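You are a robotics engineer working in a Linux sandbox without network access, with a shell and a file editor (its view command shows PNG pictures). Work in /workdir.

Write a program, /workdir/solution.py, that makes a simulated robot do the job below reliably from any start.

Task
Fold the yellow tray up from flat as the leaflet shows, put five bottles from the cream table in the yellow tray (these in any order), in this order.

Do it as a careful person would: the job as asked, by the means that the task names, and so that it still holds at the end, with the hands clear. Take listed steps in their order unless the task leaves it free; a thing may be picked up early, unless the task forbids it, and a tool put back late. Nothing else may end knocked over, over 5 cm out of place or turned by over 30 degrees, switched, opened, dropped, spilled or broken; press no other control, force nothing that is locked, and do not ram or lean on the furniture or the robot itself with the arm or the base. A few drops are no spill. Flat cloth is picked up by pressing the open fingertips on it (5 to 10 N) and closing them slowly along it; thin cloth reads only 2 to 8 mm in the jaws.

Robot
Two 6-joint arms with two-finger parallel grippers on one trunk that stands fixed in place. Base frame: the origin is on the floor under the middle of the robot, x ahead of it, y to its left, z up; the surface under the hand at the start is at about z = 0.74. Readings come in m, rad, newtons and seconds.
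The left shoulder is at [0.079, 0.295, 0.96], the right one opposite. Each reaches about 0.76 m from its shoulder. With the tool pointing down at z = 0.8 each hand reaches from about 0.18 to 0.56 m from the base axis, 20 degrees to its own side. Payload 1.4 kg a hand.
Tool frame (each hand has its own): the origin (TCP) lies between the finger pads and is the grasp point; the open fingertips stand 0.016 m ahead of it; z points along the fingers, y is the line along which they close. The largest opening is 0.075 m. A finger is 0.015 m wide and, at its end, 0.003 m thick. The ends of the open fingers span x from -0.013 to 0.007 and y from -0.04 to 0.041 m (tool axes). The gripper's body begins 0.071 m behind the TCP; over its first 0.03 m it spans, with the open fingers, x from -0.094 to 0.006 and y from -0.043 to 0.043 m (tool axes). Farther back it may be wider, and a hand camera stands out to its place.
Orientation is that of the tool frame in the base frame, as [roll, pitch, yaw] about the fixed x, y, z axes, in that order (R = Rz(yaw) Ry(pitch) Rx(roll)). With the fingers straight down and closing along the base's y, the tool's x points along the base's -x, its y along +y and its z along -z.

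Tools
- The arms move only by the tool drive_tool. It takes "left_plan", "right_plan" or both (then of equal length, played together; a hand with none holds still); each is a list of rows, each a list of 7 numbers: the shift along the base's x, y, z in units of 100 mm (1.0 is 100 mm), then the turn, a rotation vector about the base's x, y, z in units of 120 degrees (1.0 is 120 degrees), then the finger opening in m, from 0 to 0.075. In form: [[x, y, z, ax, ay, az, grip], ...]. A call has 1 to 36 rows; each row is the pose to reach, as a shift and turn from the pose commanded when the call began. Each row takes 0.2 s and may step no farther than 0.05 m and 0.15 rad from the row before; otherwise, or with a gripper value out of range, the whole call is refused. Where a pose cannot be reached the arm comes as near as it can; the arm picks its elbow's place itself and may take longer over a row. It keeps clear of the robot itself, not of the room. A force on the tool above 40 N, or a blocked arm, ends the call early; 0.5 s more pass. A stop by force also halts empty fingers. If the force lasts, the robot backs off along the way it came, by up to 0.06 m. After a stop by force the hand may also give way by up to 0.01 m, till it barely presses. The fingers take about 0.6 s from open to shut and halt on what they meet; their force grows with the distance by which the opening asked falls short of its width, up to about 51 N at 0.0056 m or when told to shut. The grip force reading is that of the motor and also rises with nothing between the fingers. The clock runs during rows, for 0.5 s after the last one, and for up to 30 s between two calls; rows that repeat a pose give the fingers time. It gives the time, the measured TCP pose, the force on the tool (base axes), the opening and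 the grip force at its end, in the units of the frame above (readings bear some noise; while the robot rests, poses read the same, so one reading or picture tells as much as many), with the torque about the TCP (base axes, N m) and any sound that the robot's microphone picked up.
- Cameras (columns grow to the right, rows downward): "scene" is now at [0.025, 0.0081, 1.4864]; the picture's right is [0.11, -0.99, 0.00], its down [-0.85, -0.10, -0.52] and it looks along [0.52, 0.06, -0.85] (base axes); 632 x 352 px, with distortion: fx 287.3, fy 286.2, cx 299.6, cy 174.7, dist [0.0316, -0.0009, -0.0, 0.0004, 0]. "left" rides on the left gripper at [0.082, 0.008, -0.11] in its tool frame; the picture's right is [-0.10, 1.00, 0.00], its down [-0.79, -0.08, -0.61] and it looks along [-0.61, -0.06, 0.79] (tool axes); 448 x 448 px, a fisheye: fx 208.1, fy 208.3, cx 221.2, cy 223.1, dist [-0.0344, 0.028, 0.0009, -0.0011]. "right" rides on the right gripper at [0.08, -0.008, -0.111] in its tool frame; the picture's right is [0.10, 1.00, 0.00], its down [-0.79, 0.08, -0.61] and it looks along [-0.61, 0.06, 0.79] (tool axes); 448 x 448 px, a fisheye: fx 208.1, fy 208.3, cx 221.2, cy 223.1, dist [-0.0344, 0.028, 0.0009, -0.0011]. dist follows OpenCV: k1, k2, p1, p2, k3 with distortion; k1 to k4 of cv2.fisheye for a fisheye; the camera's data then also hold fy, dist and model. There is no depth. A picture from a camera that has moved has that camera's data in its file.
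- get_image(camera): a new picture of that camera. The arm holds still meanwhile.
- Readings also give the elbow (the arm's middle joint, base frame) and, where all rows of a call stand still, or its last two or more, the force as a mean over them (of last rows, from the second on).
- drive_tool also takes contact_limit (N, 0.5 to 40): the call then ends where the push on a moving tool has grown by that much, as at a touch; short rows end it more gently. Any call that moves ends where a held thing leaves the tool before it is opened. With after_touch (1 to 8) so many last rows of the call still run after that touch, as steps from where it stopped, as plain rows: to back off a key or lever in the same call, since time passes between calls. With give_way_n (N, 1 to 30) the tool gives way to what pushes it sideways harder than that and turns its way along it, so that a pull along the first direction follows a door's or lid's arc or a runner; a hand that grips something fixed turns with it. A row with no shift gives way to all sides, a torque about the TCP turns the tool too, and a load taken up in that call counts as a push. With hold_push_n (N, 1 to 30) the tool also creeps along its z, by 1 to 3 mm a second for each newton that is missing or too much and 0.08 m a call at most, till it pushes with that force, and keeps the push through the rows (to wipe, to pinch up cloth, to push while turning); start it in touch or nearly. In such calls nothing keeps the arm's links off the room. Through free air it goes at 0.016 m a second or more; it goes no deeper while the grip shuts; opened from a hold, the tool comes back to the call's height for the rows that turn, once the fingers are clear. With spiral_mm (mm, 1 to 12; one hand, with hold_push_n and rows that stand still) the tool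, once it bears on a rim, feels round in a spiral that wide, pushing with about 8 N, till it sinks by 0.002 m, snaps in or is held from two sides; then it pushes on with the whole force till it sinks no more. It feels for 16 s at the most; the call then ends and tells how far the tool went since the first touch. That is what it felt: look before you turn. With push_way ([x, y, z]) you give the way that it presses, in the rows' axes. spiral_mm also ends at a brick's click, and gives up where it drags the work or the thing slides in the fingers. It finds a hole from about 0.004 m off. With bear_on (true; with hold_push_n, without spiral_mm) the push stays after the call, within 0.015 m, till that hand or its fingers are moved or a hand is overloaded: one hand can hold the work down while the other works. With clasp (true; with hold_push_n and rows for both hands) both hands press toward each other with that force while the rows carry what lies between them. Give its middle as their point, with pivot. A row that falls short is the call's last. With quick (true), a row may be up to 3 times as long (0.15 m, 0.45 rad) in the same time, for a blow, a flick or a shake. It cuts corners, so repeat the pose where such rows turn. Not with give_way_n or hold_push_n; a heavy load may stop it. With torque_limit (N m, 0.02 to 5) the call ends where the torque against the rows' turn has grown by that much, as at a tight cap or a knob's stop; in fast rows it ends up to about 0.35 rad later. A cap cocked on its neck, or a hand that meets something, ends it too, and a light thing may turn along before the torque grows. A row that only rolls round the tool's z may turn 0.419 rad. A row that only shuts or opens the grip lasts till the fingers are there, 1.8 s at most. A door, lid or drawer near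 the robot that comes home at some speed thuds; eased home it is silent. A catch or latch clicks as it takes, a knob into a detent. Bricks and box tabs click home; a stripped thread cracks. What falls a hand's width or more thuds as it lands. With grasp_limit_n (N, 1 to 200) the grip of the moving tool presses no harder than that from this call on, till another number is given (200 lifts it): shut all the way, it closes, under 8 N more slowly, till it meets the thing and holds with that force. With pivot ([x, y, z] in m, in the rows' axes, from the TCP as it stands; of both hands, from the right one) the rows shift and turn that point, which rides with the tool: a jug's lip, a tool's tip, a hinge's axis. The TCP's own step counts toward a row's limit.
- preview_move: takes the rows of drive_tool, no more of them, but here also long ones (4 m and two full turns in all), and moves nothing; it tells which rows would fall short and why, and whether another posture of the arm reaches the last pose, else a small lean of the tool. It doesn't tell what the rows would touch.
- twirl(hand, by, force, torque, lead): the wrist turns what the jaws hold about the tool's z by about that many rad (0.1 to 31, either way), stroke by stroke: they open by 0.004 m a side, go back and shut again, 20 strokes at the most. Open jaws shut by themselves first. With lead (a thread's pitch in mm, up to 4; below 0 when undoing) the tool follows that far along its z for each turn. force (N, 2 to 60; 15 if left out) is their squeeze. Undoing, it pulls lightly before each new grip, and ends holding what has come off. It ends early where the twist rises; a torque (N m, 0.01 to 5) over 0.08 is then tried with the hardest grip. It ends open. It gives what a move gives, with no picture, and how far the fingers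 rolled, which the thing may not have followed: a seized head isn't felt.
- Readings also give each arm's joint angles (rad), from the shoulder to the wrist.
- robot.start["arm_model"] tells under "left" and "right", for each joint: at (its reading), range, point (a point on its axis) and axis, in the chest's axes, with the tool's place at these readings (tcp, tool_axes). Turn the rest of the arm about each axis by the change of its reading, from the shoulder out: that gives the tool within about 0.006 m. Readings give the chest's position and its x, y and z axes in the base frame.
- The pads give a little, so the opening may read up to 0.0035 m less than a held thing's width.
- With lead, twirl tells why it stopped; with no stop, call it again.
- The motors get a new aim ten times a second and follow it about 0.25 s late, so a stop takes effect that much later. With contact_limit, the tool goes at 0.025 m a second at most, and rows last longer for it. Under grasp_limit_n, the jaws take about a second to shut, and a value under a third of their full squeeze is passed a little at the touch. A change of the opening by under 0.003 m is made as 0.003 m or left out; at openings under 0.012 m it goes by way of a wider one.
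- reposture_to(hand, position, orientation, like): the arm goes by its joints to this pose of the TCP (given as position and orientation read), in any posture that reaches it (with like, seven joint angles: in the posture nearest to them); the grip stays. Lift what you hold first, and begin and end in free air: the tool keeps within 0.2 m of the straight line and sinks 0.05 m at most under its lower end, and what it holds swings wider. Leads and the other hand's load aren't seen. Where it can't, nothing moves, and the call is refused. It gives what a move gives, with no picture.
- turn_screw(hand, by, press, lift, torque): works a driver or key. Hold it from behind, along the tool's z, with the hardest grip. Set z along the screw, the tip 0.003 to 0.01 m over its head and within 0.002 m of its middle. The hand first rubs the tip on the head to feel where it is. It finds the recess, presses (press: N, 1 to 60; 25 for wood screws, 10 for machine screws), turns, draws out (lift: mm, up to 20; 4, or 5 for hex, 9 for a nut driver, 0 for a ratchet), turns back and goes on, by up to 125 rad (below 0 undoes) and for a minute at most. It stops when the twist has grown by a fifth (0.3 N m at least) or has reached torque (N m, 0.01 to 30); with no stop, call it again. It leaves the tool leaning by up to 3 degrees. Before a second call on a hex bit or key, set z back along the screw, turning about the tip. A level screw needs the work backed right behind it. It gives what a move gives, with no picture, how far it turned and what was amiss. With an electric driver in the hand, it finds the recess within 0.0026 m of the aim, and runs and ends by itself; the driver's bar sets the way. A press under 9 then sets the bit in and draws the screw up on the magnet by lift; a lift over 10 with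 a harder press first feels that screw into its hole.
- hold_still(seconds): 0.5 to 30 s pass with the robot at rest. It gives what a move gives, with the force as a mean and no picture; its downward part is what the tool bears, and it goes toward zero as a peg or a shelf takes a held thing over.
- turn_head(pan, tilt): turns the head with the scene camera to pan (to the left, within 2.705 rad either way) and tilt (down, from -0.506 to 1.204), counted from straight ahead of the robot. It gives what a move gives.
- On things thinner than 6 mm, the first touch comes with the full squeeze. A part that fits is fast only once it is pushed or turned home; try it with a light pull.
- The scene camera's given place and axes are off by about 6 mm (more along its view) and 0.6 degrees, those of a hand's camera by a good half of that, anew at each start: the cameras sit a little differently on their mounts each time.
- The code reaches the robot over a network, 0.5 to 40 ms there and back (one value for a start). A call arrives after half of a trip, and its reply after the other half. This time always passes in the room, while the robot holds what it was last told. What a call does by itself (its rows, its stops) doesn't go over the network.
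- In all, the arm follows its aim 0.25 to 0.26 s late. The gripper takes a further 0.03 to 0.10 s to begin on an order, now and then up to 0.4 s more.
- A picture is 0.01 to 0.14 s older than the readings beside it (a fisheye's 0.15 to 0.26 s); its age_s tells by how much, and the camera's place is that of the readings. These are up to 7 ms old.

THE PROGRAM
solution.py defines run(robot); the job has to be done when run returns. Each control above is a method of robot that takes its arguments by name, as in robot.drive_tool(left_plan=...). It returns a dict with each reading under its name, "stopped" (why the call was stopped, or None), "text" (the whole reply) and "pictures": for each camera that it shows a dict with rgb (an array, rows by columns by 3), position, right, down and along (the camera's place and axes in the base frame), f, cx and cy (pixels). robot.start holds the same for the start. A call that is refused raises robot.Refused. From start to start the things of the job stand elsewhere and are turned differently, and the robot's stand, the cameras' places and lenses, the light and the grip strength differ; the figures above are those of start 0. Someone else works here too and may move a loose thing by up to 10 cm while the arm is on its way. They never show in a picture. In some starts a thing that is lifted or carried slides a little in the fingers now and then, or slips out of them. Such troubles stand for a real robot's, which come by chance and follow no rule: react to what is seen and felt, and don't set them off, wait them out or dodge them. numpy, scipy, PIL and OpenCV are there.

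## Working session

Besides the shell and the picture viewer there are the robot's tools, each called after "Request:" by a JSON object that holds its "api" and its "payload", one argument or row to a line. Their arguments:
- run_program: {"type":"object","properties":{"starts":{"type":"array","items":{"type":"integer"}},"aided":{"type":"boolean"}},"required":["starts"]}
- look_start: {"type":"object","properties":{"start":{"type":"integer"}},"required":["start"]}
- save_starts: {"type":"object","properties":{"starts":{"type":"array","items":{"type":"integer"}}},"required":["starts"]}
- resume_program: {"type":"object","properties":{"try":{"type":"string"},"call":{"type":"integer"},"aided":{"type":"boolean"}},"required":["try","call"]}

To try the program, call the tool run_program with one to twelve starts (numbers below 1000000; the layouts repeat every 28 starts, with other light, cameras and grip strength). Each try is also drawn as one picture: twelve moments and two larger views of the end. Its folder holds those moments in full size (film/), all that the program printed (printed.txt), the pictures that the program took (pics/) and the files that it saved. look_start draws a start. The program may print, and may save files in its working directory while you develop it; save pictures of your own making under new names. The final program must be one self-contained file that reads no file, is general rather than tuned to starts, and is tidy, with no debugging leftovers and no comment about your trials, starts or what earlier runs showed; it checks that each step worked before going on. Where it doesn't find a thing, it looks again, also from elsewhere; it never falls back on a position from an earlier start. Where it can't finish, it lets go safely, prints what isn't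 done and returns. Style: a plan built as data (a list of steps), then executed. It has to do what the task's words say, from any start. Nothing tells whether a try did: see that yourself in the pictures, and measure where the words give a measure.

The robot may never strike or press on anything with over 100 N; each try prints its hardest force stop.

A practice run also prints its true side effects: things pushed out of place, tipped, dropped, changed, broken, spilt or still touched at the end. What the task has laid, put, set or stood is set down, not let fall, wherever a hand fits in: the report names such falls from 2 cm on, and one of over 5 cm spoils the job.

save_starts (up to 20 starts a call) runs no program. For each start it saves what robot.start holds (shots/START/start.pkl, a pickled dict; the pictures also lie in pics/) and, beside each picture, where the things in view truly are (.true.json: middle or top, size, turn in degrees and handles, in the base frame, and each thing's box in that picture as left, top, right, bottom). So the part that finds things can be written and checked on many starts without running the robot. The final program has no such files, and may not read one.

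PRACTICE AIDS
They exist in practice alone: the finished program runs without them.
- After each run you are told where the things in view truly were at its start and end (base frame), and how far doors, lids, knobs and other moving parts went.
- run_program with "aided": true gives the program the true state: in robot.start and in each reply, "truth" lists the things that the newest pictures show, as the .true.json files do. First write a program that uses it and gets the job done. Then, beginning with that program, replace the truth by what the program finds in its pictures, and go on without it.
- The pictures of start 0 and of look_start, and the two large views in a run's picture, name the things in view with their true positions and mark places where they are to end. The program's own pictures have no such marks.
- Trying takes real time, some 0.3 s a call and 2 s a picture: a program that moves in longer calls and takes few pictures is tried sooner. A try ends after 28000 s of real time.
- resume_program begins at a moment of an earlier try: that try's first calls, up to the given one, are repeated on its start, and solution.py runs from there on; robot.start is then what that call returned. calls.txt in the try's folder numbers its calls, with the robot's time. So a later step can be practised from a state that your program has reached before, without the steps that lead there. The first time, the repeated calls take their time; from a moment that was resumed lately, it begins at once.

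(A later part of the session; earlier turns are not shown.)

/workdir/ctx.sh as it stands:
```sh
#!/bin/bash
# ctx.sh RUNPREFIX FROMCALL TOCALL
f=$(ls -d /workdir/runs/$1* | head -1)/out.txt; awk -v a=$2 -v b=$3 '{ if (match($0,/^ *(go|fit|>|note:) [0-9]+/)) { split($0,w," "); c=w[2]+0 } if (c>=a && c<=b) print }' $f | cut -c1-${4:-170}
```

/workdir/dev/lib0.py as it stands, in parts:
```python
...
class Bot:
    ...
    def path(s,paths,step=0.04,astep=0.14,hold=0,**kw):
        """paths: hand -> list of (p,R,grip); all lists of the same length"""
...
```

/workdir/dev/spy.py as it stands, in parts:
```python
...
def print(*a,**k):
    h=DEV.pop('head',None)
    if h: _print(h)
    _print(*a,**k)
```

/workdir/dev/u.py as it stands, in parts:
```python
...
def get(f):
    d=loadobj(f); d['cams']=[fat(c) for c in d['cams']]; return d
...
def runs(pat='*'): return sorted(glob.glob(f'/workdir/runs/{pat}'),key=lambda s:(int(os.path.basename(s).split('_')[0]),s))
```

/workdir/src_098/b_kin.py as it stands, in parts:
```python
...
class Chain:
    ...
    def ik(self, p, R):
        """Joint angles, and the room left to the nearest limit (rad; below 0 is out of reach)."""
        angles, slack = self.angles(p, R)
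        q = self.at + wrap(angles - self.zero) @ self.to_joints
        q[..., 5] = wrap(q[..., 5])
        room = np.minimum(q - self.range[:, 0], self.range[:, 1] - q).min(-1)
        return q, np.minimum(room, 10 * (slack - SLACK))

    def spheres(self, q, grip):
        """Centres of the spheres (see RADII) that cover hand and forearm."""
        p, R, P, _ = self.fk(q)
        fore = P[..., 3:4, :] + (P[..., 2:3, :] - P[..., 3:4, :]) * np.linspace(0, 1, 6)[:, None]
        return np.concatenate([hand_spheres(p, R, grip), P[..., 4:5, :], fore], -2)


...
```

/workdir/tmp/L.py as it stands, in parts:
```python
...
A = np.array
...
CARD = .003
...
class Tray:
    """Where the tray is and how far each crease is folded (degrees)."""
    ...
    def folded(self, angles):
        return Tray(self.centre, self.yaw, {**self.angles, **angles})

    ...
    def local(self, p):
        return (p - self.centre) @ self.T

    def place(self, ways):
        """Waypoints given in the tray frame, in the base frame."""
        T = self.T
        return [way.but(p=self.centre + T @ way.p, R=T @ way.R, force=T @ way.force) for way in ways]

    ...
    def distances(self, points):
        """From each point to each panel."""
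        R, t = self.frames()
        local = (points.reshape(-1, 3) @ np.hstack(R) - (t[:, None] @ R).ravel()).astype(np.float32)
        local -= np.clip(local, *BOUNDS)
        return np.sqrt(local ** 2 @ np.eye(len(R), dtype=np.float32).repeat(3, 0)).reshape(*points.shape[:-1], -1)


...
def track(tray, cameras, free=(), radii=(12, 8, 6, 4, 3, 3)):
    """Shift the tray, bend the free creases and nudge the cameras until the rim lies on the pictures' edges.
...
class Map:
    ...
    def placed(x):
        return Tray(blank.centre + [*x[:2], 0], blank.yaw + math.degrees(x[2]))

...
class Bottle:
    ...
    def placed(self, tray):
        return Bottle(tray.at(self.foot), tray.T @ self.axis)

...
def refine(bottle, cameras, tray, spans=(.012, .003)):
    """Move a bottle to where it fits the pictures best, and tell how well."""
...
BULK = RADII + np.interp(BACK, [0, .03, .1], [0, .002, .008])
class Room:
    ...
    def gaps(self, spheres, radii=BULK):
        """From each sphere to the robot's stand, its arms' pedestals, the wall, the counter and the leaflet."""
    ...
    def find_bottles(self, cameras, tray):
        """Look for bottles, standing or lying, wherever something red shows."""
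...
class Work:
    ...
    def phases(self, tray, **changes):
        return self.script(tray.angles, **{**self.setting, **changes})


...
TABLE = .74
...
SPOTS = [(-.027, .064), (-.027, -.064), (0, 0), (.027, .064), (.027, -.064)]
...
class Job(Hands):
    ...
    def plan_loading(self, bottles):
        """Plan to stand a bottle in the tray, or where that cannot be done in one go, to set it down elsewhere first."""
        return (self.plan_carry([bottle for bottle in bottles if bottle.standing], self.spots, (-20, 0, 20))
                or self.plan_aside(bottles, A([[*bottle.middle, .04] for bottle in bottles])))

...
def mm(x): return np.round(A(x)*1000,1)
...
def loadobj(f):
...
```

View /workdir/tmp/m.png

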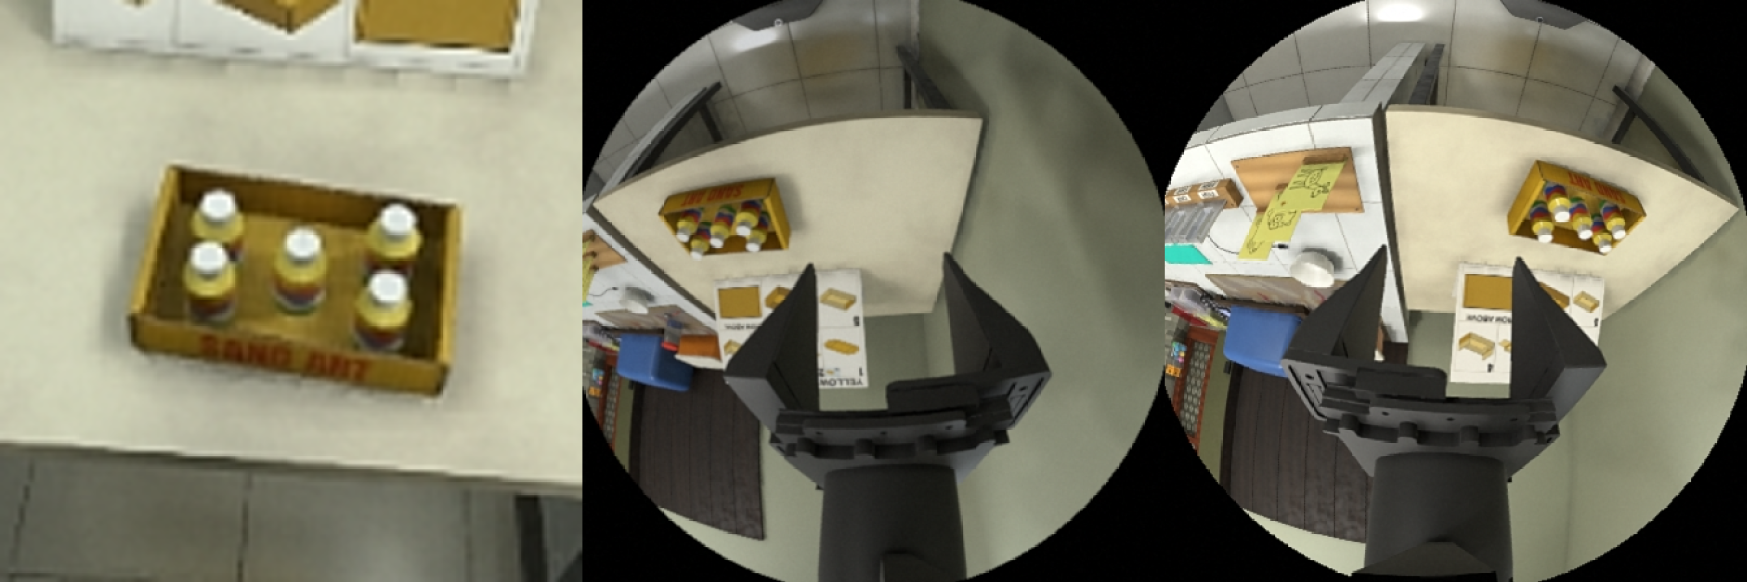

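```bash
cd /workdir; cat > dev/q51.py <<'E'
exec(open('/workdir/dev/u.py').read())
import copy
T=[];Em=[];Ph=[]
for r in runs('09[1-8]*'):
    fs=sorted(glob.glob(r+'/x_*.pkl'))
    n=0
    for f in fs[::-1]:
        if int(f[-7:-4])<250 or os.path.getsize(f)<1.9e6: continue
        d=get(f)
        if len(d['cams'])<3 or min(d['truth'][('inner',1)],d['truth'][('inner',-1)])<70: continue
        t=d['all']['']; tt=Tray([*t['centre'][:2],.74],t['yaw']%180-90)
        tray=d['tray'].folded({}); track(tray,d['cams'])
        own=[tt.local(A(b['centre'])) for b in d['bottles']]
        ins=[o for o in own if abs(o[0])<.069 and abs(o[1])<.113 and o[2]>.035]
        if not ins: continue
        s=[refine(Bottle([*o[:2],CARD]).placed(tray),d['cams'],tray,(.006,)) for o in ins]
        e=[refine(Bottle([v,u,CARD]).placed(tray),d['cams'],tray,(.006,)) for v,u in SPOTS if all(np.hypot(o[0]-v,o[1]-u)>.035 for o in own)]
        room=d['room']; room.find_bottles(d['cams'],tray)
        ph=[(round(float(refine(copy.copy(b),d['cams'],tray,(.002,))),2),b.standing,mm(tray.local(b.middle))[:2].tolist()) for b in room.bottles if all(np.linalg.norm(tray.local(b.middle)-o)>.02 for o in own)]
        print(f[14:],np.round(s,2),'empty',np.round(e,2),'found',len(room.bottles),'phantom',ph,flush=True)
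        T+=s;Em+=e
        n+=1
        if n>=3: break
print(np.percentile(T,[0,1,5,25,50]),np.percentile(Em,[50,90,100]) if Em else 0)
E
timeout 550 python3 dev/q51.py
```

```text
091_start24/x_369.pkl [0.31 0.53 0.54 0.42 0.59] empty [] found 3 phantom []
091_start29/x_335.pkl [0.67 0.59 0.63 0.69 0.39] empty [] found 4 phantom []
091_start32/x_379.pkl [0.67 0.68 0.61 0.62 0.56] empty [] found 5 phantom []
091_start33/x_383.pkl [0.69 0.42 0.58 0.14 0.6 ] empty [] found 3 phantom []
091_start35/x_339.pkl [0.36 0.57 0.63 0.57 0.52] empty [] found 4 phantom []
091_start47/x_347.pkl [0.65 0.64 0.56 0.72 0.62] empty [] found 5 phantom []
092_start20/x_362.pkl [ 0.52  0.49  0.58 -0.    0.56] empty [] found 4 phantom []
092_start20/x_343.pkl [0.51 0.49 0.59 0.17] empty [-0.18] found 4 phantom []
092_start31/x_360.pkl [0.71 0.43 0.62 0.63 0.57] empty [] found 4 phantom []
092_start36/x_372.pkl [0.59 0.57 0.6  0.28 0.55] empty [] found 4 phantom []
092_start37/x_348.pkl [0.6  0.42 0.13 0.53 0.59] empty [] found 3 phantom []
092_start38/x_342.pkl [0.62 0.57 0.56 0.43 0.26] empty [] found 3 phantom []
092_start39/x_347.pkl [0.6  0.7  0.6  0.31 0.71] empty [] found 4 phantom []
092_start39/x_326.pkl [0.6  0.71 0.6 ] empty [-0.04  0.11] found 5 phantom []
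094_start40/x_390.pkl [0.62 0.52 0.6  0.27 0.5 ] empty [] found 4 phantom []
094_start42/x_355.pkl [0.57 0.44 0.55 0.47 0.69] empty [] found 5 phantom [(0.46, np.True_, [58.6, 8.4])]
094_start43/x_351.pkl [0.61 0.56 0.6  0.65 0.28] empty [] found 4 phantom []
094_start44/x_439.pkl [0.53 0.68 0.62 0.58 0.61] empty [] found 5 phantom []
094_start45/x_366.pkl [0.6  0.62 0.57 0.43 0.21] empty [] found 3 phantom []
094_start51/x_416.pkl [0.61 0.58 0.57 0.4  0.15] empty [] found 3 phantom []
094_start55/x_369.pkl [0.5  0.41 0.5  0.57 0.7 ] empty [] found 4 phantom []
094_start56/x_437.pkl [0.6  0.6  0.42 0.62 0.32] empty [] found 3 phantom []
094_start56/x_417.pkl [0.62 0.6  0.42] empty [-0.14  0.19] found 4 phantom []
094_start58/x_352.pkl [0.63 0.54 0.09 0.55 0.47] empty [] found 4 phantom []
094_start82/x_373.pkl [0.6  0.56 0.24 0.43 0.54] empty [] found 3 phantom []
095_start46/x_338.pkl [0.5  0.6  0.65 0.26 0.18] empty [] found 3 phantom []
095_start49/x_327.pkl [0.62 0.6  0.63 0.59 0.36] empty [] found 4 phantom []
095_start50/x_332.pkl [0.65 0.54 0.67 0.69 0.61] empty [] found 5 phantom []
095_start52/x_352.pkl [0.66 0.52 0.65 0.53 0.2 ] empty [] found 4 phantom []
095_start53/x_370.pkl [0.52 0.59 0.35 0.48] empty [-0.13] found 4 phantom []
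095_start53/x_367.pkl [0.51 0.59 0.35 0.48] empty [-0.13] found 4 phantom []
095_start53/x_364.pkl [0.52 0.59 0.35 0.49] empty [-0.14] found 4 phantom []
095_start57/x_362.pkl [0.65 0.58 0.6  0.55 0.35] empty [] found 4 phantom []
095_start59/x_349.pkl [0.64 0.62 0.45 0.56 0.25] empty [] found 3 phantom []
095_start60/x_354.pkl [0.64 0.56 0.65 0.68 0.56] empty [] found 5 phantom []
095_start69/x_335.pkl [0.16 0.66 0.56 0.64 0.54] empty [] found 4 phantom []
095_start75/x_326.pkl [0.61 0.63 0.67 0.63 0.48] empty [] found 5 phantom []
095_start90/x_361.pkl [0.6  0.59 0.52 0.41 0.19] empty [] found 3 phantom []
098_start117/x_352.pkl [0.6  0.52 0.57 0.09 0.39] empty [] found 3 phantom []
098_start119/x_330.pkl [0.65 0.65 0.63 0.43 0.61] empty [] found 4 phantom []
098_start120/x_391.pkl [0.66 0.59 0.57 0.31 0.52] empty [] found 4 phantom []
098_start121/x_370.pkl [0.57 0.58 0.73 0.44 0.64] empty [] found 5 phantom [(0.45, np.True_, [57.1, 3.6])]
098_start121/x_367.pkl [0.57 0.58 0.73 0.44 0.64] empty [] found 4 phantom []
098_start121/x_361.pkl [0.57 0.58 0.73 0.44 0.63] empty [] found 4 phantom []
098_start122/x_347.pkl [0.62 0.56 0.59 0.43 0.3 ] empty [] found 3 phantom []
098_start123/x_343.pkl [0.62 0.65 0.63 0.47 0.61] empty [] found 4 phantom []
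098_start124/x_333.pkl [0.66 0.56 0.61 0.26 0.46] empty [] found 4 phantom []
098_start126/x_360.pkl [0.59 0.5  0.55 0.57 0.63] empty [] found 5 phantom []
098_start127/x_334.pkl [0.62 0.55 0.64 0.35 0.59] empty [] found 4 phantom []
098_start128/x_459.pkl [0.28 0.61 0.67 0.6  0.54] empty [] found 4 phantom []
098_start128/x_447.pkl [0.43 0.66 0.59 0.54] empty [-0.07] found 4 phantom []
098_start128/x_438.pkl [0.42 0.67 0.59 0.54] empty [-0.07] found 4 phantom []
098_start129/x_360.pkl [0.59 0.16 0.53 0.51 0.68] empty [] found 4 phantom []
098_start137/x_374.pkl [0.71 0.5  0.59 0.02 0.55] empty [] found 4 phantom []
[-0.0029  0.094   0.2118  0.484   0.5711] [-0.1     0.1163  0.1907]
```

```bash
cd /workdir; ./ctx.sh 098_start128 150 275 170 | grep -v "^   go" | head -90;  ./ctx.sh 098_start128 425 470 190
```

```text
  fit 151 OK [[66, 61], [98, 92]] moved [-1.1  1.6] -0.2 w+=81 e++=11 | 82 10
CHECKPOINT 3 call 151
## 4 turn in the far left ear t=455.6
  place (0.42 0.22 19) -> (0.43 0.21 6) margin 8
  fit 155 OK [[61, 57], [115, 113]] moved [13.6  1.6] -0.3  | w-=88
  fit 158 OK [[61, 59], [114, 112]] moved [ 6.5 -1.9] -0.6  | 
 > 158 left fold_ear {'lean': 5, 'roll': 90} m8
  fit 160 OK [[54, 46]] moved [-4.5  2.4] -0.1  | 
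   note: 162 ['left hand out of reach, approached as far as the arm can: row 14 (row 14: the arm would meet the other arm; short by 0.006 m and 0.0 rad)']
!! TROUBLE 4 call 162 the left arm was stopped: out of reach | w+=81 e++=140 w-=90 e-+=34 | w+=88 w-=88 e++=88 e-+=30 e+-=-1
  fit 170 OK [[142, 134], [117, 116], [135, 112]] moved [16.   0.1] 0.7 e++=92 | 88
  bottles [[0.45, -0.14], [0.36, -0.05], [0.59, -0.07], [0.59, 0.5], [0.32, 0.51]]
## 5 turn in the near left ear t=501.6
  place (0.45 0.21 6) -> (0.45 0.21 6) margin 5
 > 170 right clamp {'u': -0.068, 'lean': 20, 'roll': 90} m4
  fit 172 OK [[125, 116]] moved [-0.1  0.3] 0.6  | w+=83 w-=54
  fit 180 OK [[139, 132], [119, 118], [133, 110]] moved [ 4.6 -0.6] 0.6  | w-=54
  bottles [[0.36, -0.05], [0.59, -0.07], [0.45, -0.14], [0.59, 0.5], [0.32, 0.51]]
 > 180 left carry {'hold': [13.16, 15.0, 0.0, 0.068], 'goal': ([0.009, 0.291, 0.0], 'S', 0.025), 'heading': 0.0} m8 [0.32  0.505] 
!! TROUBLE 5 call 188 the left hand had no room to fold ear | w+=81 e++=92 w-=53 e-+=34 | w+=83 w-=54 e++=88 e-+=30 e+-=-1
  fit 191 OK [[141, 135], [118, 117], [133, 108]] moved [ 0.6 -0.4] -0.0  | 
  bottles [[0.36, -0.05], [0.45, -0.14], [0.44, 0.5], [0.59, -0.07], [0.59, 0.5]]
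## 5 turn in the near left ear t=554.1
  place (0.46 0.21 7) -> (0.46 0.21 7) margin 4
 > 191 left carry {'hold': [14.891, 15.0, 0.0, 0.068], 'goal': ([0.105, 0.259, 0.0], 'S', 0.025), 'heading': 0.0} m8 [0.439 0.502] 
 > 199 right clamp {'u': -0.068, 'lean': 30, 'roll': 90} m4
  fit 201 OK [[115, 105]] moved [-0.8 -0.8] 0.5  | 
 > 204 left fold_ear {'lean': 15, 'roll': 90} m8
  fit 206 OK [[58, 58]] moved [-2.9 -0.6] 0.0  | 
  fit 210 OK [[80, 74], [67, 62]] moved [-1.8  1.7] -1.3 e-+=92 | 87
CHECKPOINT 5 call 210
## 6 turn in the far right ear t=610.4
  fit 216 OK [[98, 92], [125, 123], [126, 114]] moved [14.8 -0.4] 1.4  | w-=54
  bottles [[0.45, -0.14], [0.36, -0.05], [0.59, -0.07], [0.54, 0.48]]
  place (0.47 0.21 8) -> (0.41 0.11 6) margin 5
 > 216 right carry {'hold': [25.749, 15.0, 0.0, 0.068], 'goal': ([-0.166, -0.351, 0.0], 'S', 0.025), 'heading': 0.0} m8 [ 0.361 -0.052] 
 > 223 left carry {'hold': [-74.57, 42.0, 0.0, 0.068], 'goal': ([0.155, -0.071, 0.0], 'S', 0.075), 'heading': 0.0} m8 [ 0.446 -0.142] 
 > 231 right carry {'hold': [9.921, 42.0, 0.0, 0.068], 'goal': ([0.117, -0.349, 0.0], 'S', 0.025), 'heading': 0.0} m8 [ 0.586 -0.07 ] 
 > 240 left clamp {'u': 0.068, 'lean': -20, 'roll': -90} m5
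  fit 242 OK [[153, 115]] moved [-3.8  2.3] 0.6  | 
  fit 248 OK [[96, 94], [136, 125]] moved [10.8  4.2] 1.2  | w-=85
  fit 251 OK [[94, 92], [134, 119]] moved [2.1 0.7] 0.1  | 
 > 251 right fold_ear {'lean': 25, 'roll': -90} m5
  fit 253 OK [[65, 50]] moved [-5.8  1.8] 1.4  | 
  fit 257 OK [[123, 100], [70, 70]] moved [-2.1 -1.4] -2.3 e+-=92 | 88
CHECKPOINT 6 call 257
## 7 turn in the near right ear t=744.5
  fit 263 OK [[160, 150], [160, 149], [121, 111]] moved [11.2 -0.5] -2.1  | w-=54
  bottles [[0.36, -0.16], [0.62, 0.16], [0.63, -0.12], [0.54, 0.48]]
 > 263 right carry {'hold': [28.567, 0.0, 0.0, 0.068], 'goal': ([0.016, -0.267, 0.0], 'S', 0.025), 'heading': 0.0} m7 [ 0.356 -0.159] 
!! TROUBLE 7 call 271 the right hand had no room to fold ear | w+=81 e++=92 e+-=92 w-=53 e-+=92 | w+=83 w-=54 e++=87 e-+=86 e+-=88
  fit 274 OK [[160, 150], [161, 147], [120, 111]] moved [-0.3 -0. ] -0.1  | 
  bottles [[0.46, -0.16], [0.62, 0.16], [0.63, -0.12], [0.54, 0.48]]
## 7 turn in the near right ear t=782.5
  place (0.42 0.11 3) -> (0.39 0.11 -6) margin 7
 > 274 left clamp {'u': 0.068, 'lean': -20, 'roll': -90} m7
   go 425 lag [-1.5  0.3 -0.5] f [-0.  -0.1  0.4] w 0.0522 
CHECKPOINT 16 call 425
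## 17 put bottle 4 in the tray t=1095.9
 > 425 right carry {'hold': [18.956, 42.0, 0.0, 0.068], 'goal': ([0.027, -0.064, 0.003], 'S', 0.075), 'heading': 0.0} m2 [ 0.632 -0.118] 
   go 429 lag [-1.7  2.1 -0.5] f [-1.1 -0.7  1.4] w 0.0688 
   go 430 lag [-1.5  0.5 -2.3] f [-1.5 -0.8  2. ] w 0.0374 
   go 431 lag [-1.4 -1.1 -0.3] f [-0.2 -0.1  1.7] w 0.0374 
  fit 432 OK [[90, 64]] moved [-2.4 -5.9] 0.2  | 
   go 433 lag [-1.8 -2.2  0.4] f [ 0.2  0.2 -2. ] w 0.0374 
   go 434 lag [ 0.2 -2.6 -2.9] f [-0.8 -0.1  1.5] w 0.0514 
CHECKPOINT 17 call 434
## 18 put bottle 5 in the tray t=1121.8
  fit 438 OK [[115, 93], [91, 75], [138, 90]] moved [1.2 3. ] -0.7  | 
  bottles [[0.59, 0.5], [0.38, 0.17], [0.36, 0.04], [0.42, 0.03]]
  loaded [[-27.0, 67.0], [-26.0, -64.0], [33.0, -69.0], [27.0, 64.0]]
!! TROUBLE 18 call 444 the right hand cannot reach that far | w+=90 e++=90 e+-=90 w-=90 e-+=90 e--=90 o+=90 t+=90 i+=90 o-=90 t-=90 i-=90 | w+=89 w-=91 e++=90 e-+=90 o+=89 t+=90 i+=89 e+-=90
  fit 447 OK [[115, 97], [91, 77], [138, 90]] moved [-0.2  0.8] -0.1  | 
  bottles [[0.59, 0.5], [0.38, 0.17], [0.36, 0.04], [0.42, 0.03]]
  loaded [[-28.0, 67.0], [-27.0, -64.0], [33.0, -69.0], [27.0, 64.0]]
## 18 put bottle 5 in the tray t=1137.5
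 > 447 left carry {'hold': [22.671, 30.0, 0.0, 0.068], 'goal': ([0.0, 0.0, 0.003], 'S', 0.1), 'heading': -20} m2 [0.587 0.5  ] 
   go 450 lag [-0.4  0.4 -0.2] f [-0.4 -0.3  0.8] w 0.067 
   go 451 lag [-1.4  0.5 -2.9] f [-0.5 -0.4  1.2] w 0.0374 
   go 452 lag [ 1.5 -1.6  1.1] f [-0.5  0.3  1.6] w 0.0374 
  fit 453 OK [[135, 105]] moved [1.7 1.5] 0.6  | 
   go 454 lag [-3.7  1.4 -1.6] f [-0.1  0.1 -1. ] w 0.0374 
   go 455 lag [-2.2  1.7 -1.1] f [-0.1 -0.2  0.7] w 0.0518 
CHECKPOINT 18 call 455
## 19 take the hands clear and check the result t=1163.9
  fit 459 OK [[115, 97], [90, 75], [138, 90]] moved [-1.1 -1.4] -0.6  | 
  bottles [[0.38, 0.17], [0.39, 0.11], [0.36, 0.04], [0.42, 0.03]]
  loaded [[-28.0, 67.0], [-1.0, 5.0], [-27.0, -65.0], [33.0, -69.0], [27.0, 64.0]]
CHECKPOINT 19 call 459
ALL DONE t 1167.5 mishaps 4
cpu 147 s
```

```bash
cd /workdir; sed -n 318,336p runs/098_start121/calls.txt | cut -c1-260; ls runs/098_start121/pics | tail -60 | head -30; ls runs/098_start121/film; grep -n "def take" -A62 src/h_moves.py
```

```text
318 771.8 s get_image
319 774.9 s drive_tool
320 777.9 s drive_tool
321 783.1 s drive_tool
322 788.8 s drive_tool
323 788.8 s get_image
324 791.1 s drive_tool
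325 793.4 s drive_tool
326 796.8 s drive_tool
327 798.8 s drive_tool
328 801.8 s drive_tool
329 805.5 s drive_tool
330 805.5 s get_image
331 809.7 s drive_tool
332 809.7 s get_image
333 809.8 s get_image
334 810.0 s get_image
335 817.0 s drive_tool
336 817.0 s get_image
377_scene.json
377_scene.png
378_left.json
378_left.png
379_right.json
379_right.png
380_scene.json
380_scene.png
381_left.json
381_left.png
382_right.json
382_right.png
383_scene.json
383_scene.png
384_left.json
384_left.png
385_right.json
385_right.png
386_scene.json
386_scene.png
387_left.json
387_left.png
388_right.json
388_right.png
389_scene.json
389_scene.png
390_left.json
390_left.png
391_right.json
391_right.png
00_0s.png
01_51s.png
02_140s.png
03_205s.png
04_337s.png
05_422s.png
06_512s.png
07_613s.png
08_810s.png
09_843s.png
10_850s.png
11_852s.png
211:def take(shape, bottle, hold):
212-    """Set the open jaws round a bottle. The hold is their azimuth (from its axis, if it lies), tilt, lean round it and opening."""
213-    azimuth, tilt, lean, grip = hold
214-    spot, R = bottle.foot + bottle.axis * .046, aimed(azimuth, tilt)
215-    if not bottle.standing:
216-        R = about(bottle.axis, lean) @ about(UP, bearing(bottle.axis)) @ R
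217-        spot = spot + about(bottle.axis, lean) @ UP * (.003 + 2.5e-4 * abs(lean))
218-    grasp = Way(spot, R, grip, tool=A([-.004, 0, 0]))
219-    return dict(near=[grasp.but(p=[*spot[:2], .115])], down=[grasp.but(UP * .03), grasp])
220-
221-
222-def carry(shape, bottle, hold, goal, heading):
223-    """Take a bottle and set it down. The goal is how it is then to stand or lie, and the lift needed to get it there."""
224-    phases, (target, rise), shut = take(shape, bottle, hold), goal, .03
225-    grasp = phases['down'][-1].but(grip=shut)
226-    if target.standing:
227-        righted = np.eye(3) if bottle.standing else about(np.cross(bottle.axis, UP), 90)
228-        Q = about(UP, heading + 90 - bearing(righted @ grasp.R[:, 1])) @ righted
229-    else:
230-        Q = about(UP, bearing(target.axis) - bearing(bottle.axis))
231-    down = grasp.but(p=target.foot + Q @ (grasp.p - bottle.foot), R=Q @ grasp.R)
232-    up, over = (way.but(p=[*way.p[:2], .046 + rise], force=WEIGHT * UP) for way in (grasp, down))
233-    between = [up.but(p=up.p + (over.p - up.p) * f, R=turn(rotvec(Q) * f) @ up.R) for f in (.25, .5, .75)]
234-
235-    def release(way):
236-        return [way.but(rows=2), way.but(grip=.052, rows=3), way.but(UP * .035, grip=.052), way.but(UP * .08, grip=.052)]
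237-
238-    return dict(phases, shut=[grasp.but(rows=7)], carry=[up, *between, over],
239-                lower=[down.but(UP * .012, force=over.force), down.but(rows=3), down.but(force=-2 * UP, rows=2)],
240-                leave=release(down), back=[up, grasp.but(UP * .012), *release(grasp)])
241-
242-
243-# ---------------------------------------------------------------- choosing among ways to do a move
244-
245-ENOUGH = .008           # more room than this is no gain
246-
247-
248-def worth(margin):
249-    """Room that is lacking counts for more than room to spare."""
250-    return margin + 3 * np.minimum(margin + .001, 0)
251-
252-
253-def about_at(ideal, values, price):
254-    """Values for a setting, each with a cost in metres of room that it would be worth giving up to avoid it."""
255-    return {value: abs(value - ideal) * price for value in values}
256-
257-
258-class Choice:
259-    """A script for one hand with all combinations of its settings; those given as dicts list values and their costs."""
260-
261-    def __init__(self, side, script, shape, avoid=(), **settings):
262-        self.side, self.script = side, script
263-        tables = [values.items() if isinstance(values, dict) else [(values, 0)] for values in settings.values()]
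264-        combinations = list(itertools.product(*tables))
265-        self.settings = [dict(zip(settings, (value for value, _ in row))) for row in combinations]
266-        self.costs = A([sum(cost for _, cost in row) for row in combinations])
267-        ways = [sum(script(shape, **setting).values(), []) for setting in self.settings]
268-        self.p, self.R, self.grip = (A([[getattr(way, name) for way in row] for row in ways]) for name in ('tcp', 'R', 'grip'))
269-        hand, groups = hand_spheres(self.p, self.R, self.grip), {}
270-        gaps = (hand[..., 2] - BULK[:HAND])[..., BACK[:HAND] > .02].min(-1)
271-        for i, k in np.ndindex(gaps.shape):
272-            groups.setdefault(tuple(ways[i][k].shape.items()), []).append((i, k))
273-        first = 0 if avoid else FINGERS
```

```bash
cd /workdir; ls runs/098_start121/pics | grep png | sed 's/.png//' | tail -45 | tr '\n' ' '; sed -n 1,12p runs/098_start121/calls.txt | cut -c1-200; python3 - <<'E'
exec(open('/workdir/dev/u.py').read())
for n in (318,334):
    d=loadobj(f'/workdir/runs/098_start121/x_{n}.pkl'); print([ (np.round(b['centre'],3).tolist()) for b in d['bottles']], d['room'].right, d['room'].near, [b.foot for b in d['room'].bottles], d['tray'].centre)
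E
```

```text
318_left 322_left 328_right 332_right 338_left 342_left 346_left 350_left 356_right 363_right 365_scene 366_left 367_right 369_right 373_right 377_scene 378_left 379_right 380_scene 381_left 382_right 383_scene 384_left 385_right 386_scene 387_left 388_right 389_scene 390_left 391_right 392_scene 393_left 394_right 395_scene 396_left 397_right 398_scene 399_left 400_right 401_scene 402_left 403_right 404_scene 405_left 406_right 1 0.1 s get_image
2 3.4 s drive_tool
3 7.2 s drive_tool
4 7.3 s get_image
5 7.7 s get_image
6 14.8 s drive_tool
7 14.8 s get_image
8 19.6 s drive_tool
9 19.6 s get_image
10 26.8 s drive_tool
11 26.9 s get_image
12 34.5 s drive_tool
[[0.458, 0.048, 0.781], [0.443, -0.079, 0.781], [0.475, -0.018, 0.781], [0.506, 0.042, 0.856], [0.669, -0.165, 0.778]] -0.35691082957363907 0.3283917305129377 [array([ 0.6627, -0.1671,  0.74  ]), array([0.5015, 0.0422, 0.818 ])] [ 0.4681 -0.0187  0.74  ]
[[0.458, 0.048, 0.781], [0.443, -0.079, 0.781], [0.475, -0.018, 0.781], [0.504, 0.045, 0.781], [0.524, -0.212, 0.778]] -0.35691082957363907 0.3283917305129377 [array([ 0.5034, -0.2065,  0.74  ])] [ 0.4677 -0.018   0.74  ]
```

```bash
cd /workdir; cat > dev/q52.py <<'E'
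exec(open('/workdir/dev/u.py').read())
j,d=loadobj('/workdir/runs/098_start121/ck_17.pkl')
work,b=j.plan_loading(j.room.bottles)
print(work.setting)
arm=j.arms[work.side]; print(np.round(arm.chain.range.T,2))
for n,ways in work.phases(j.tray).items():
    for w in j.tray.place(ways):
        q,room=arm.chain.ik(w.tcp,w.R); s=arm.chain.spheres(q,w.grip)
        print(n,w.p.round(3),q.round(2),round(float(room),2),mm(j.room.gaps(s).min()),np.argmin(j.room.gaps(s)),mm((s[:,2]-BULK).min()-TABLE),mm((j.tray.distances(s).min(-1)-BULK).min()))
E
python3 dev/q52.py; cat src/b_kin.py | sed -n 1,94p; python3 - <<'E'
import cv2,numpy as np
ims=[cv2.resize(cv2.imread(f'/workdir/runs/098_start121/pics/{n}.png'),(w,448)) for n,w in(('356_right',448),('363_right',448),('365_scene',804))]
cv2.imwrite('/workdir/tmp/m.png',np.hstack(ims))
E
```

```text
{'bottle': <__main__.Bottle object at 0x7f6dd1ca0190>, 'hold': (np.float64(12.735530198886991), 42, 0, 0.068), 'goal': (<__main__.Bottle object at 0x7f6db78ffcb0>, 0.025), 'heading': 0}
[[-2.58 -1.54  0.03 -1.54  0.03 -2.06]
 [ 3.02  2.06  3.05  1.54  3.11  2.06]]
near [ 0.663 -0.167  0.855] [0.23 0.98 1.02 0.41 1.65 0.09] 0.32 90.5 21 95.9 68.0
down [ 0.663 -0.167  0.816] [0.23 1.03 1.09 0.3  1.65 0.09] 0.38 76.9 21 56.9 35.2
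down [ 0.663 -0.167  0.786] [0.23 1.08 1.11 0.22 1.65 0.09] 0.41 66.4 21 26.9 15.6
shut [ 0.663 -0.167  0.786] [0.23 1.08 1.11 0.22 1.65 0.09] 0.41 68.5 21 26.9 15.6
carry [ 0.663 -0.167  0.811] [0.23 1.03 1.09 0.29 1.65 0.09] 0.39 77.3 21 51.9 31.4
carry [ 0.618 -0.18   0.811] [0.24 0.85 1.45 0.12 1.69 0.14] 0.84 122.9 21 51.9 38.1
carry [ 0.573 -0.192  0.811] [0.25 0.7  1.73 0.   1.73 0.18] 1.29 138.9 38 51.9 44.7
carry [ 0.528 -0.204  0.811] [ 0.25  0.56  1.96 -0.09  1.77  0.23] 1.09 129.1 38 51.9 45.1
carry [ 0.483 -0.217  0.811] [ 0.26  0.44  2.18 -0.17  1.82  0.28] 0.88 118.9 41 51.9 59.8
lower [ 0.483 -0.217  0.798] [ 0.26  0.47  2.19 -0.22  1.82  0.28] 0.87 117.2 41 38.9 50.9
lower [ 0.483 -0.217  0.786] [ 0.26  0.51  2.2  -0.26  1.82  0.28] 0.86 115.8 44 26.9 43.4
lower [ 0.483 -0.217  0.786] [ 0.26  0.51  2.2  -0.26  1.82  0.28] 0.86 115.8 44 26.9 43.4
leave [ 0.483 -0.217  0.786] [ 0.26  0.51  2.2  -0.26  1.82  0.28] 0.86 115.8 44 26.9 43.4
leave [ 0.483 -0.217  0.786] [ 0.26  0.51  2.2  -0.26  1.82  0.28] 0.86 107.7 37 26.9 34.7
leave [ 0.483 -0.217  0.821] [ 0.26  0.41  2.17 -0.13  1.82  0.28] 0.89 111.8 36 61.9 54.2
leave [ 0.483 -0.217  0.866] [0.26 0.29 2.1  0.05 1.82 0.28] 0.95 118.4 34 106.9 78.5
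back [ 0.663 -0.167  0.811] [0.23 1.03 1.09 0.29 1.65 0.09] 0.39 77.3 21 51.9 31.4
back [ 0.663 -0.167  0.798] [0.23 1.06 1.1  0.25 1.65 0.09] 0.4 72.7 21 38.9 22.3
back [ 0.663 -0.167  0.786] [0.23 1.08 1.11 0.22 1.65 0.09] 0.41 68.5 21 26.9 15.6
back [ 0.663 -0.167  0.786] [0.23 1.08 1.11 0.22 1.65 0.09] 0.41 67.3 21 26.9 15.6
back [ 0.663 -0.167  0.821] [0.23 1.02 1.08 0.31 1.65 0.09] 0.38 79.5 21 61.9 39.1
back [ 0.663 -0.167  0.866] [0.23 0.97 0.99 0.45 1.65 0.09] 0.29 95.3 21 106.9 77.9

# ---------------------------------------------------------------- the arms' kinematics and bulk

JOINTS = [0, 1, 3, 4, 5, 6]
SLACK = .007            # reach left unused: with a straight elbow the joints' friction reads as a great force
# Spheres (x, y, z, radius) that cover a finger, y counted outward from its pad, and the rest of a hand.
FINGER = A([(x, y, z, r) for z, y, r, xs in (
    (14.5, .7, 1.5, (6, 0, -5)), (8, 1.5, 2.5, (5, -3, -11)), (0, 2.5, 3.5, (4, -7, -17)),
    (-14, 4.5, 6, (2, -13, -28)), (-32, 8, 9, (-1, -22, -42)), (-52, 14, 15, (-6, -30, -55, -80))) for x in xs]) / 1000
PALM = A([(x, y, -78, 20) for x in (-10, -45, -80) for y in (-28, 0, 28)]
         + [(-44, 0, z, 33) for z in (-110, -140, -170, -200)]
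         + [(25, 0, -120, 14), (52, 0, -120, 14), (82, 0, -115, 26)]) / 1000
HAND = 2 * len(FINGER) + len(PALM)
RADII = np.r_[FINGER[:, 3], FINGER[:, 3], PALM[:, 3], .048, [.042] * 6]


def hand_spheres(p, R, grip):
    half = np.broadcast_to(A(grip, float) / 2, p.shape[:-1])[..., None, None]
    finger = FINGER[:, :3] + half * Y
    local = np.concatenate([finger, finger * [1, -1, 1], PALM[:, :3] + 0 * half], -2)
    return p[..., None, :] + local @ np.swapaxes(R, -1, -2)


class Chain:
    """Forward and inverse kinematics of one arm; all methods take stacks of poses too."""

    def __init__(self, model, origin, axes):
        self.at = A(model['at'])[JOINTS]
        self.range = A(model['range'])[JOINTS]
        self.points = origin + A(model['point'])[JOINTS] @ axes
        self.axes = unit(A(model['axis'])[JOINTS] @ axes)
        self.tcp = origin + A(model['tcp']) @ axes
        self.R = square((A(model['tool_axes']) @ axes).T)
        self.skew = A([np.cross(np.eye(3), axis) for axis in self.axes])
        P = self.points
        wrist = P[5] + self.axes[5] * ((P[4] - P[5]) @ self.axes[5])
        self.wrist = self.R.T @ (wrist - self.tcp)
        self.links = [np.linalg.norm(a - b) for a, b in ((P[1], P[2]), (P[2], P[3]), (P[3], wrist))]
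        self.shoulder = np.hypot(*(P[1] - P[0])[:2]), P[1][2]
        self.zero = self.angles(self.tcp, self.R)[0]
        slopes = wrap(self.angles(*self.fk(self.at + .01 * np.eye(6))[:2])[0] - self.zero) / .01
        self.to_joints = np.linalg.inv(np.round(slopes))

    def fk(self, q):
        """Tool place and axes, and each joint's point and axis."""
        q = A(q, float) - self.at
        R, t, points, axes = np.eye(3), np.zeros(3), [], []
        for i, K in enumerate(self.skew):
            points.append(R @ self.points[i] + t)
            axes.append(R @ self.axes[i])
            a = q[..., i, None, None]
            R = R @ (np.eye(3) + np.sin(a) * K + (1 - np.cos(a)) * (K @ K))
            t = points[-1] - R @ self.points[i]
        return (R @ self.tcp + t, R @ self.R,
                np.stack(np.broadcast_arrays(*points), -2), np.stack(np.broadcast_arrays(*axes), -2))

    def angles(self, p, R):
        """The posture as plain geometric angles, and how much reach is left."""
        upper, fore, drop = self.links
        w = p + R @ self.wrist - self.points[0]
        heading = np.arctan2(w[..., 1], w[..., 0])
        out = np.stack([np.cos(heading), np.sin(heading), 0 * heading], -1)
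        side, z = np.cross(UP, out), R[..., :, 2]
        pitch = np.arctan2(dot(z, out), -z[..., 2])
        r = dot(w, out) - drop * np.sin(pitch) - self.shoulder[0]
        h = w[..., 2] + self.points[0][2] + drop * np.cos(pitch) - self.shoulder[1]
        d = np.hypot(r, h)
        a = np.arccos(np.clip((upper ** 2 + d ** 2 - fore ** 2) / (2 * upper * d), -1, 1))
        b = np.arccos(np.clip((fore ** 2 + d ** 2 - upper ** 2) / (2 * fore * d), -1, 1))
        ahead = unit(np.cross(z, side))
        roll = np.arctan2(dot(R[..., :, 1], ahead), -dot(R[..., :, 0], ahead))
        rise = np.arctan2(h, r)
        return np.stack([heading, rise + a, rise - b, pitch, np.arcsin(np.clip(dot(z, side), -1, 1)), roll], -1), upper + fore - d

    def ik(self, p, R):
        """Joint angles, and the room left to the nearest limit (rad; below 0 is out of reach)."""
        angles, slack = self.angles(p, R)
        q = self.at + wrap(angles - self.zero) @ self.to_joints
        q[..., 5] = wrap(q[..., 5])
        room = np.minimum(q - self.range[:, 0], self.range[:, 1] - q).min(-1)
        return q, np.minimum(room, 10 * (slack - SLACK))

    def spheres(self, q, grip):
        """Centres of the spheres (see RADII) that cover hand and forearm."""
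        p, R, P, _ = self.fk(q)
        fore = P[..., 3:4, :] + (P[..., 2:3, :] - P[..., 3:4, :]) * np.linspace(0, 1, 6)[:, None]
        return np.concatenate([hand_spheres(p, R, grip), P[..., 4:5, :], fore], -2)


def apart(a, b):
    """Least gap between two arms' spheres."""
    squares = dot(a, a)[..., :, None] + dot(b, b)[..., None, :] - 2 * a @ np.swapaxes(b, -1, -2)
    return ((np.sqrt(abs(squares)) - RADII).min(-1) - RADII).min(-1)
```

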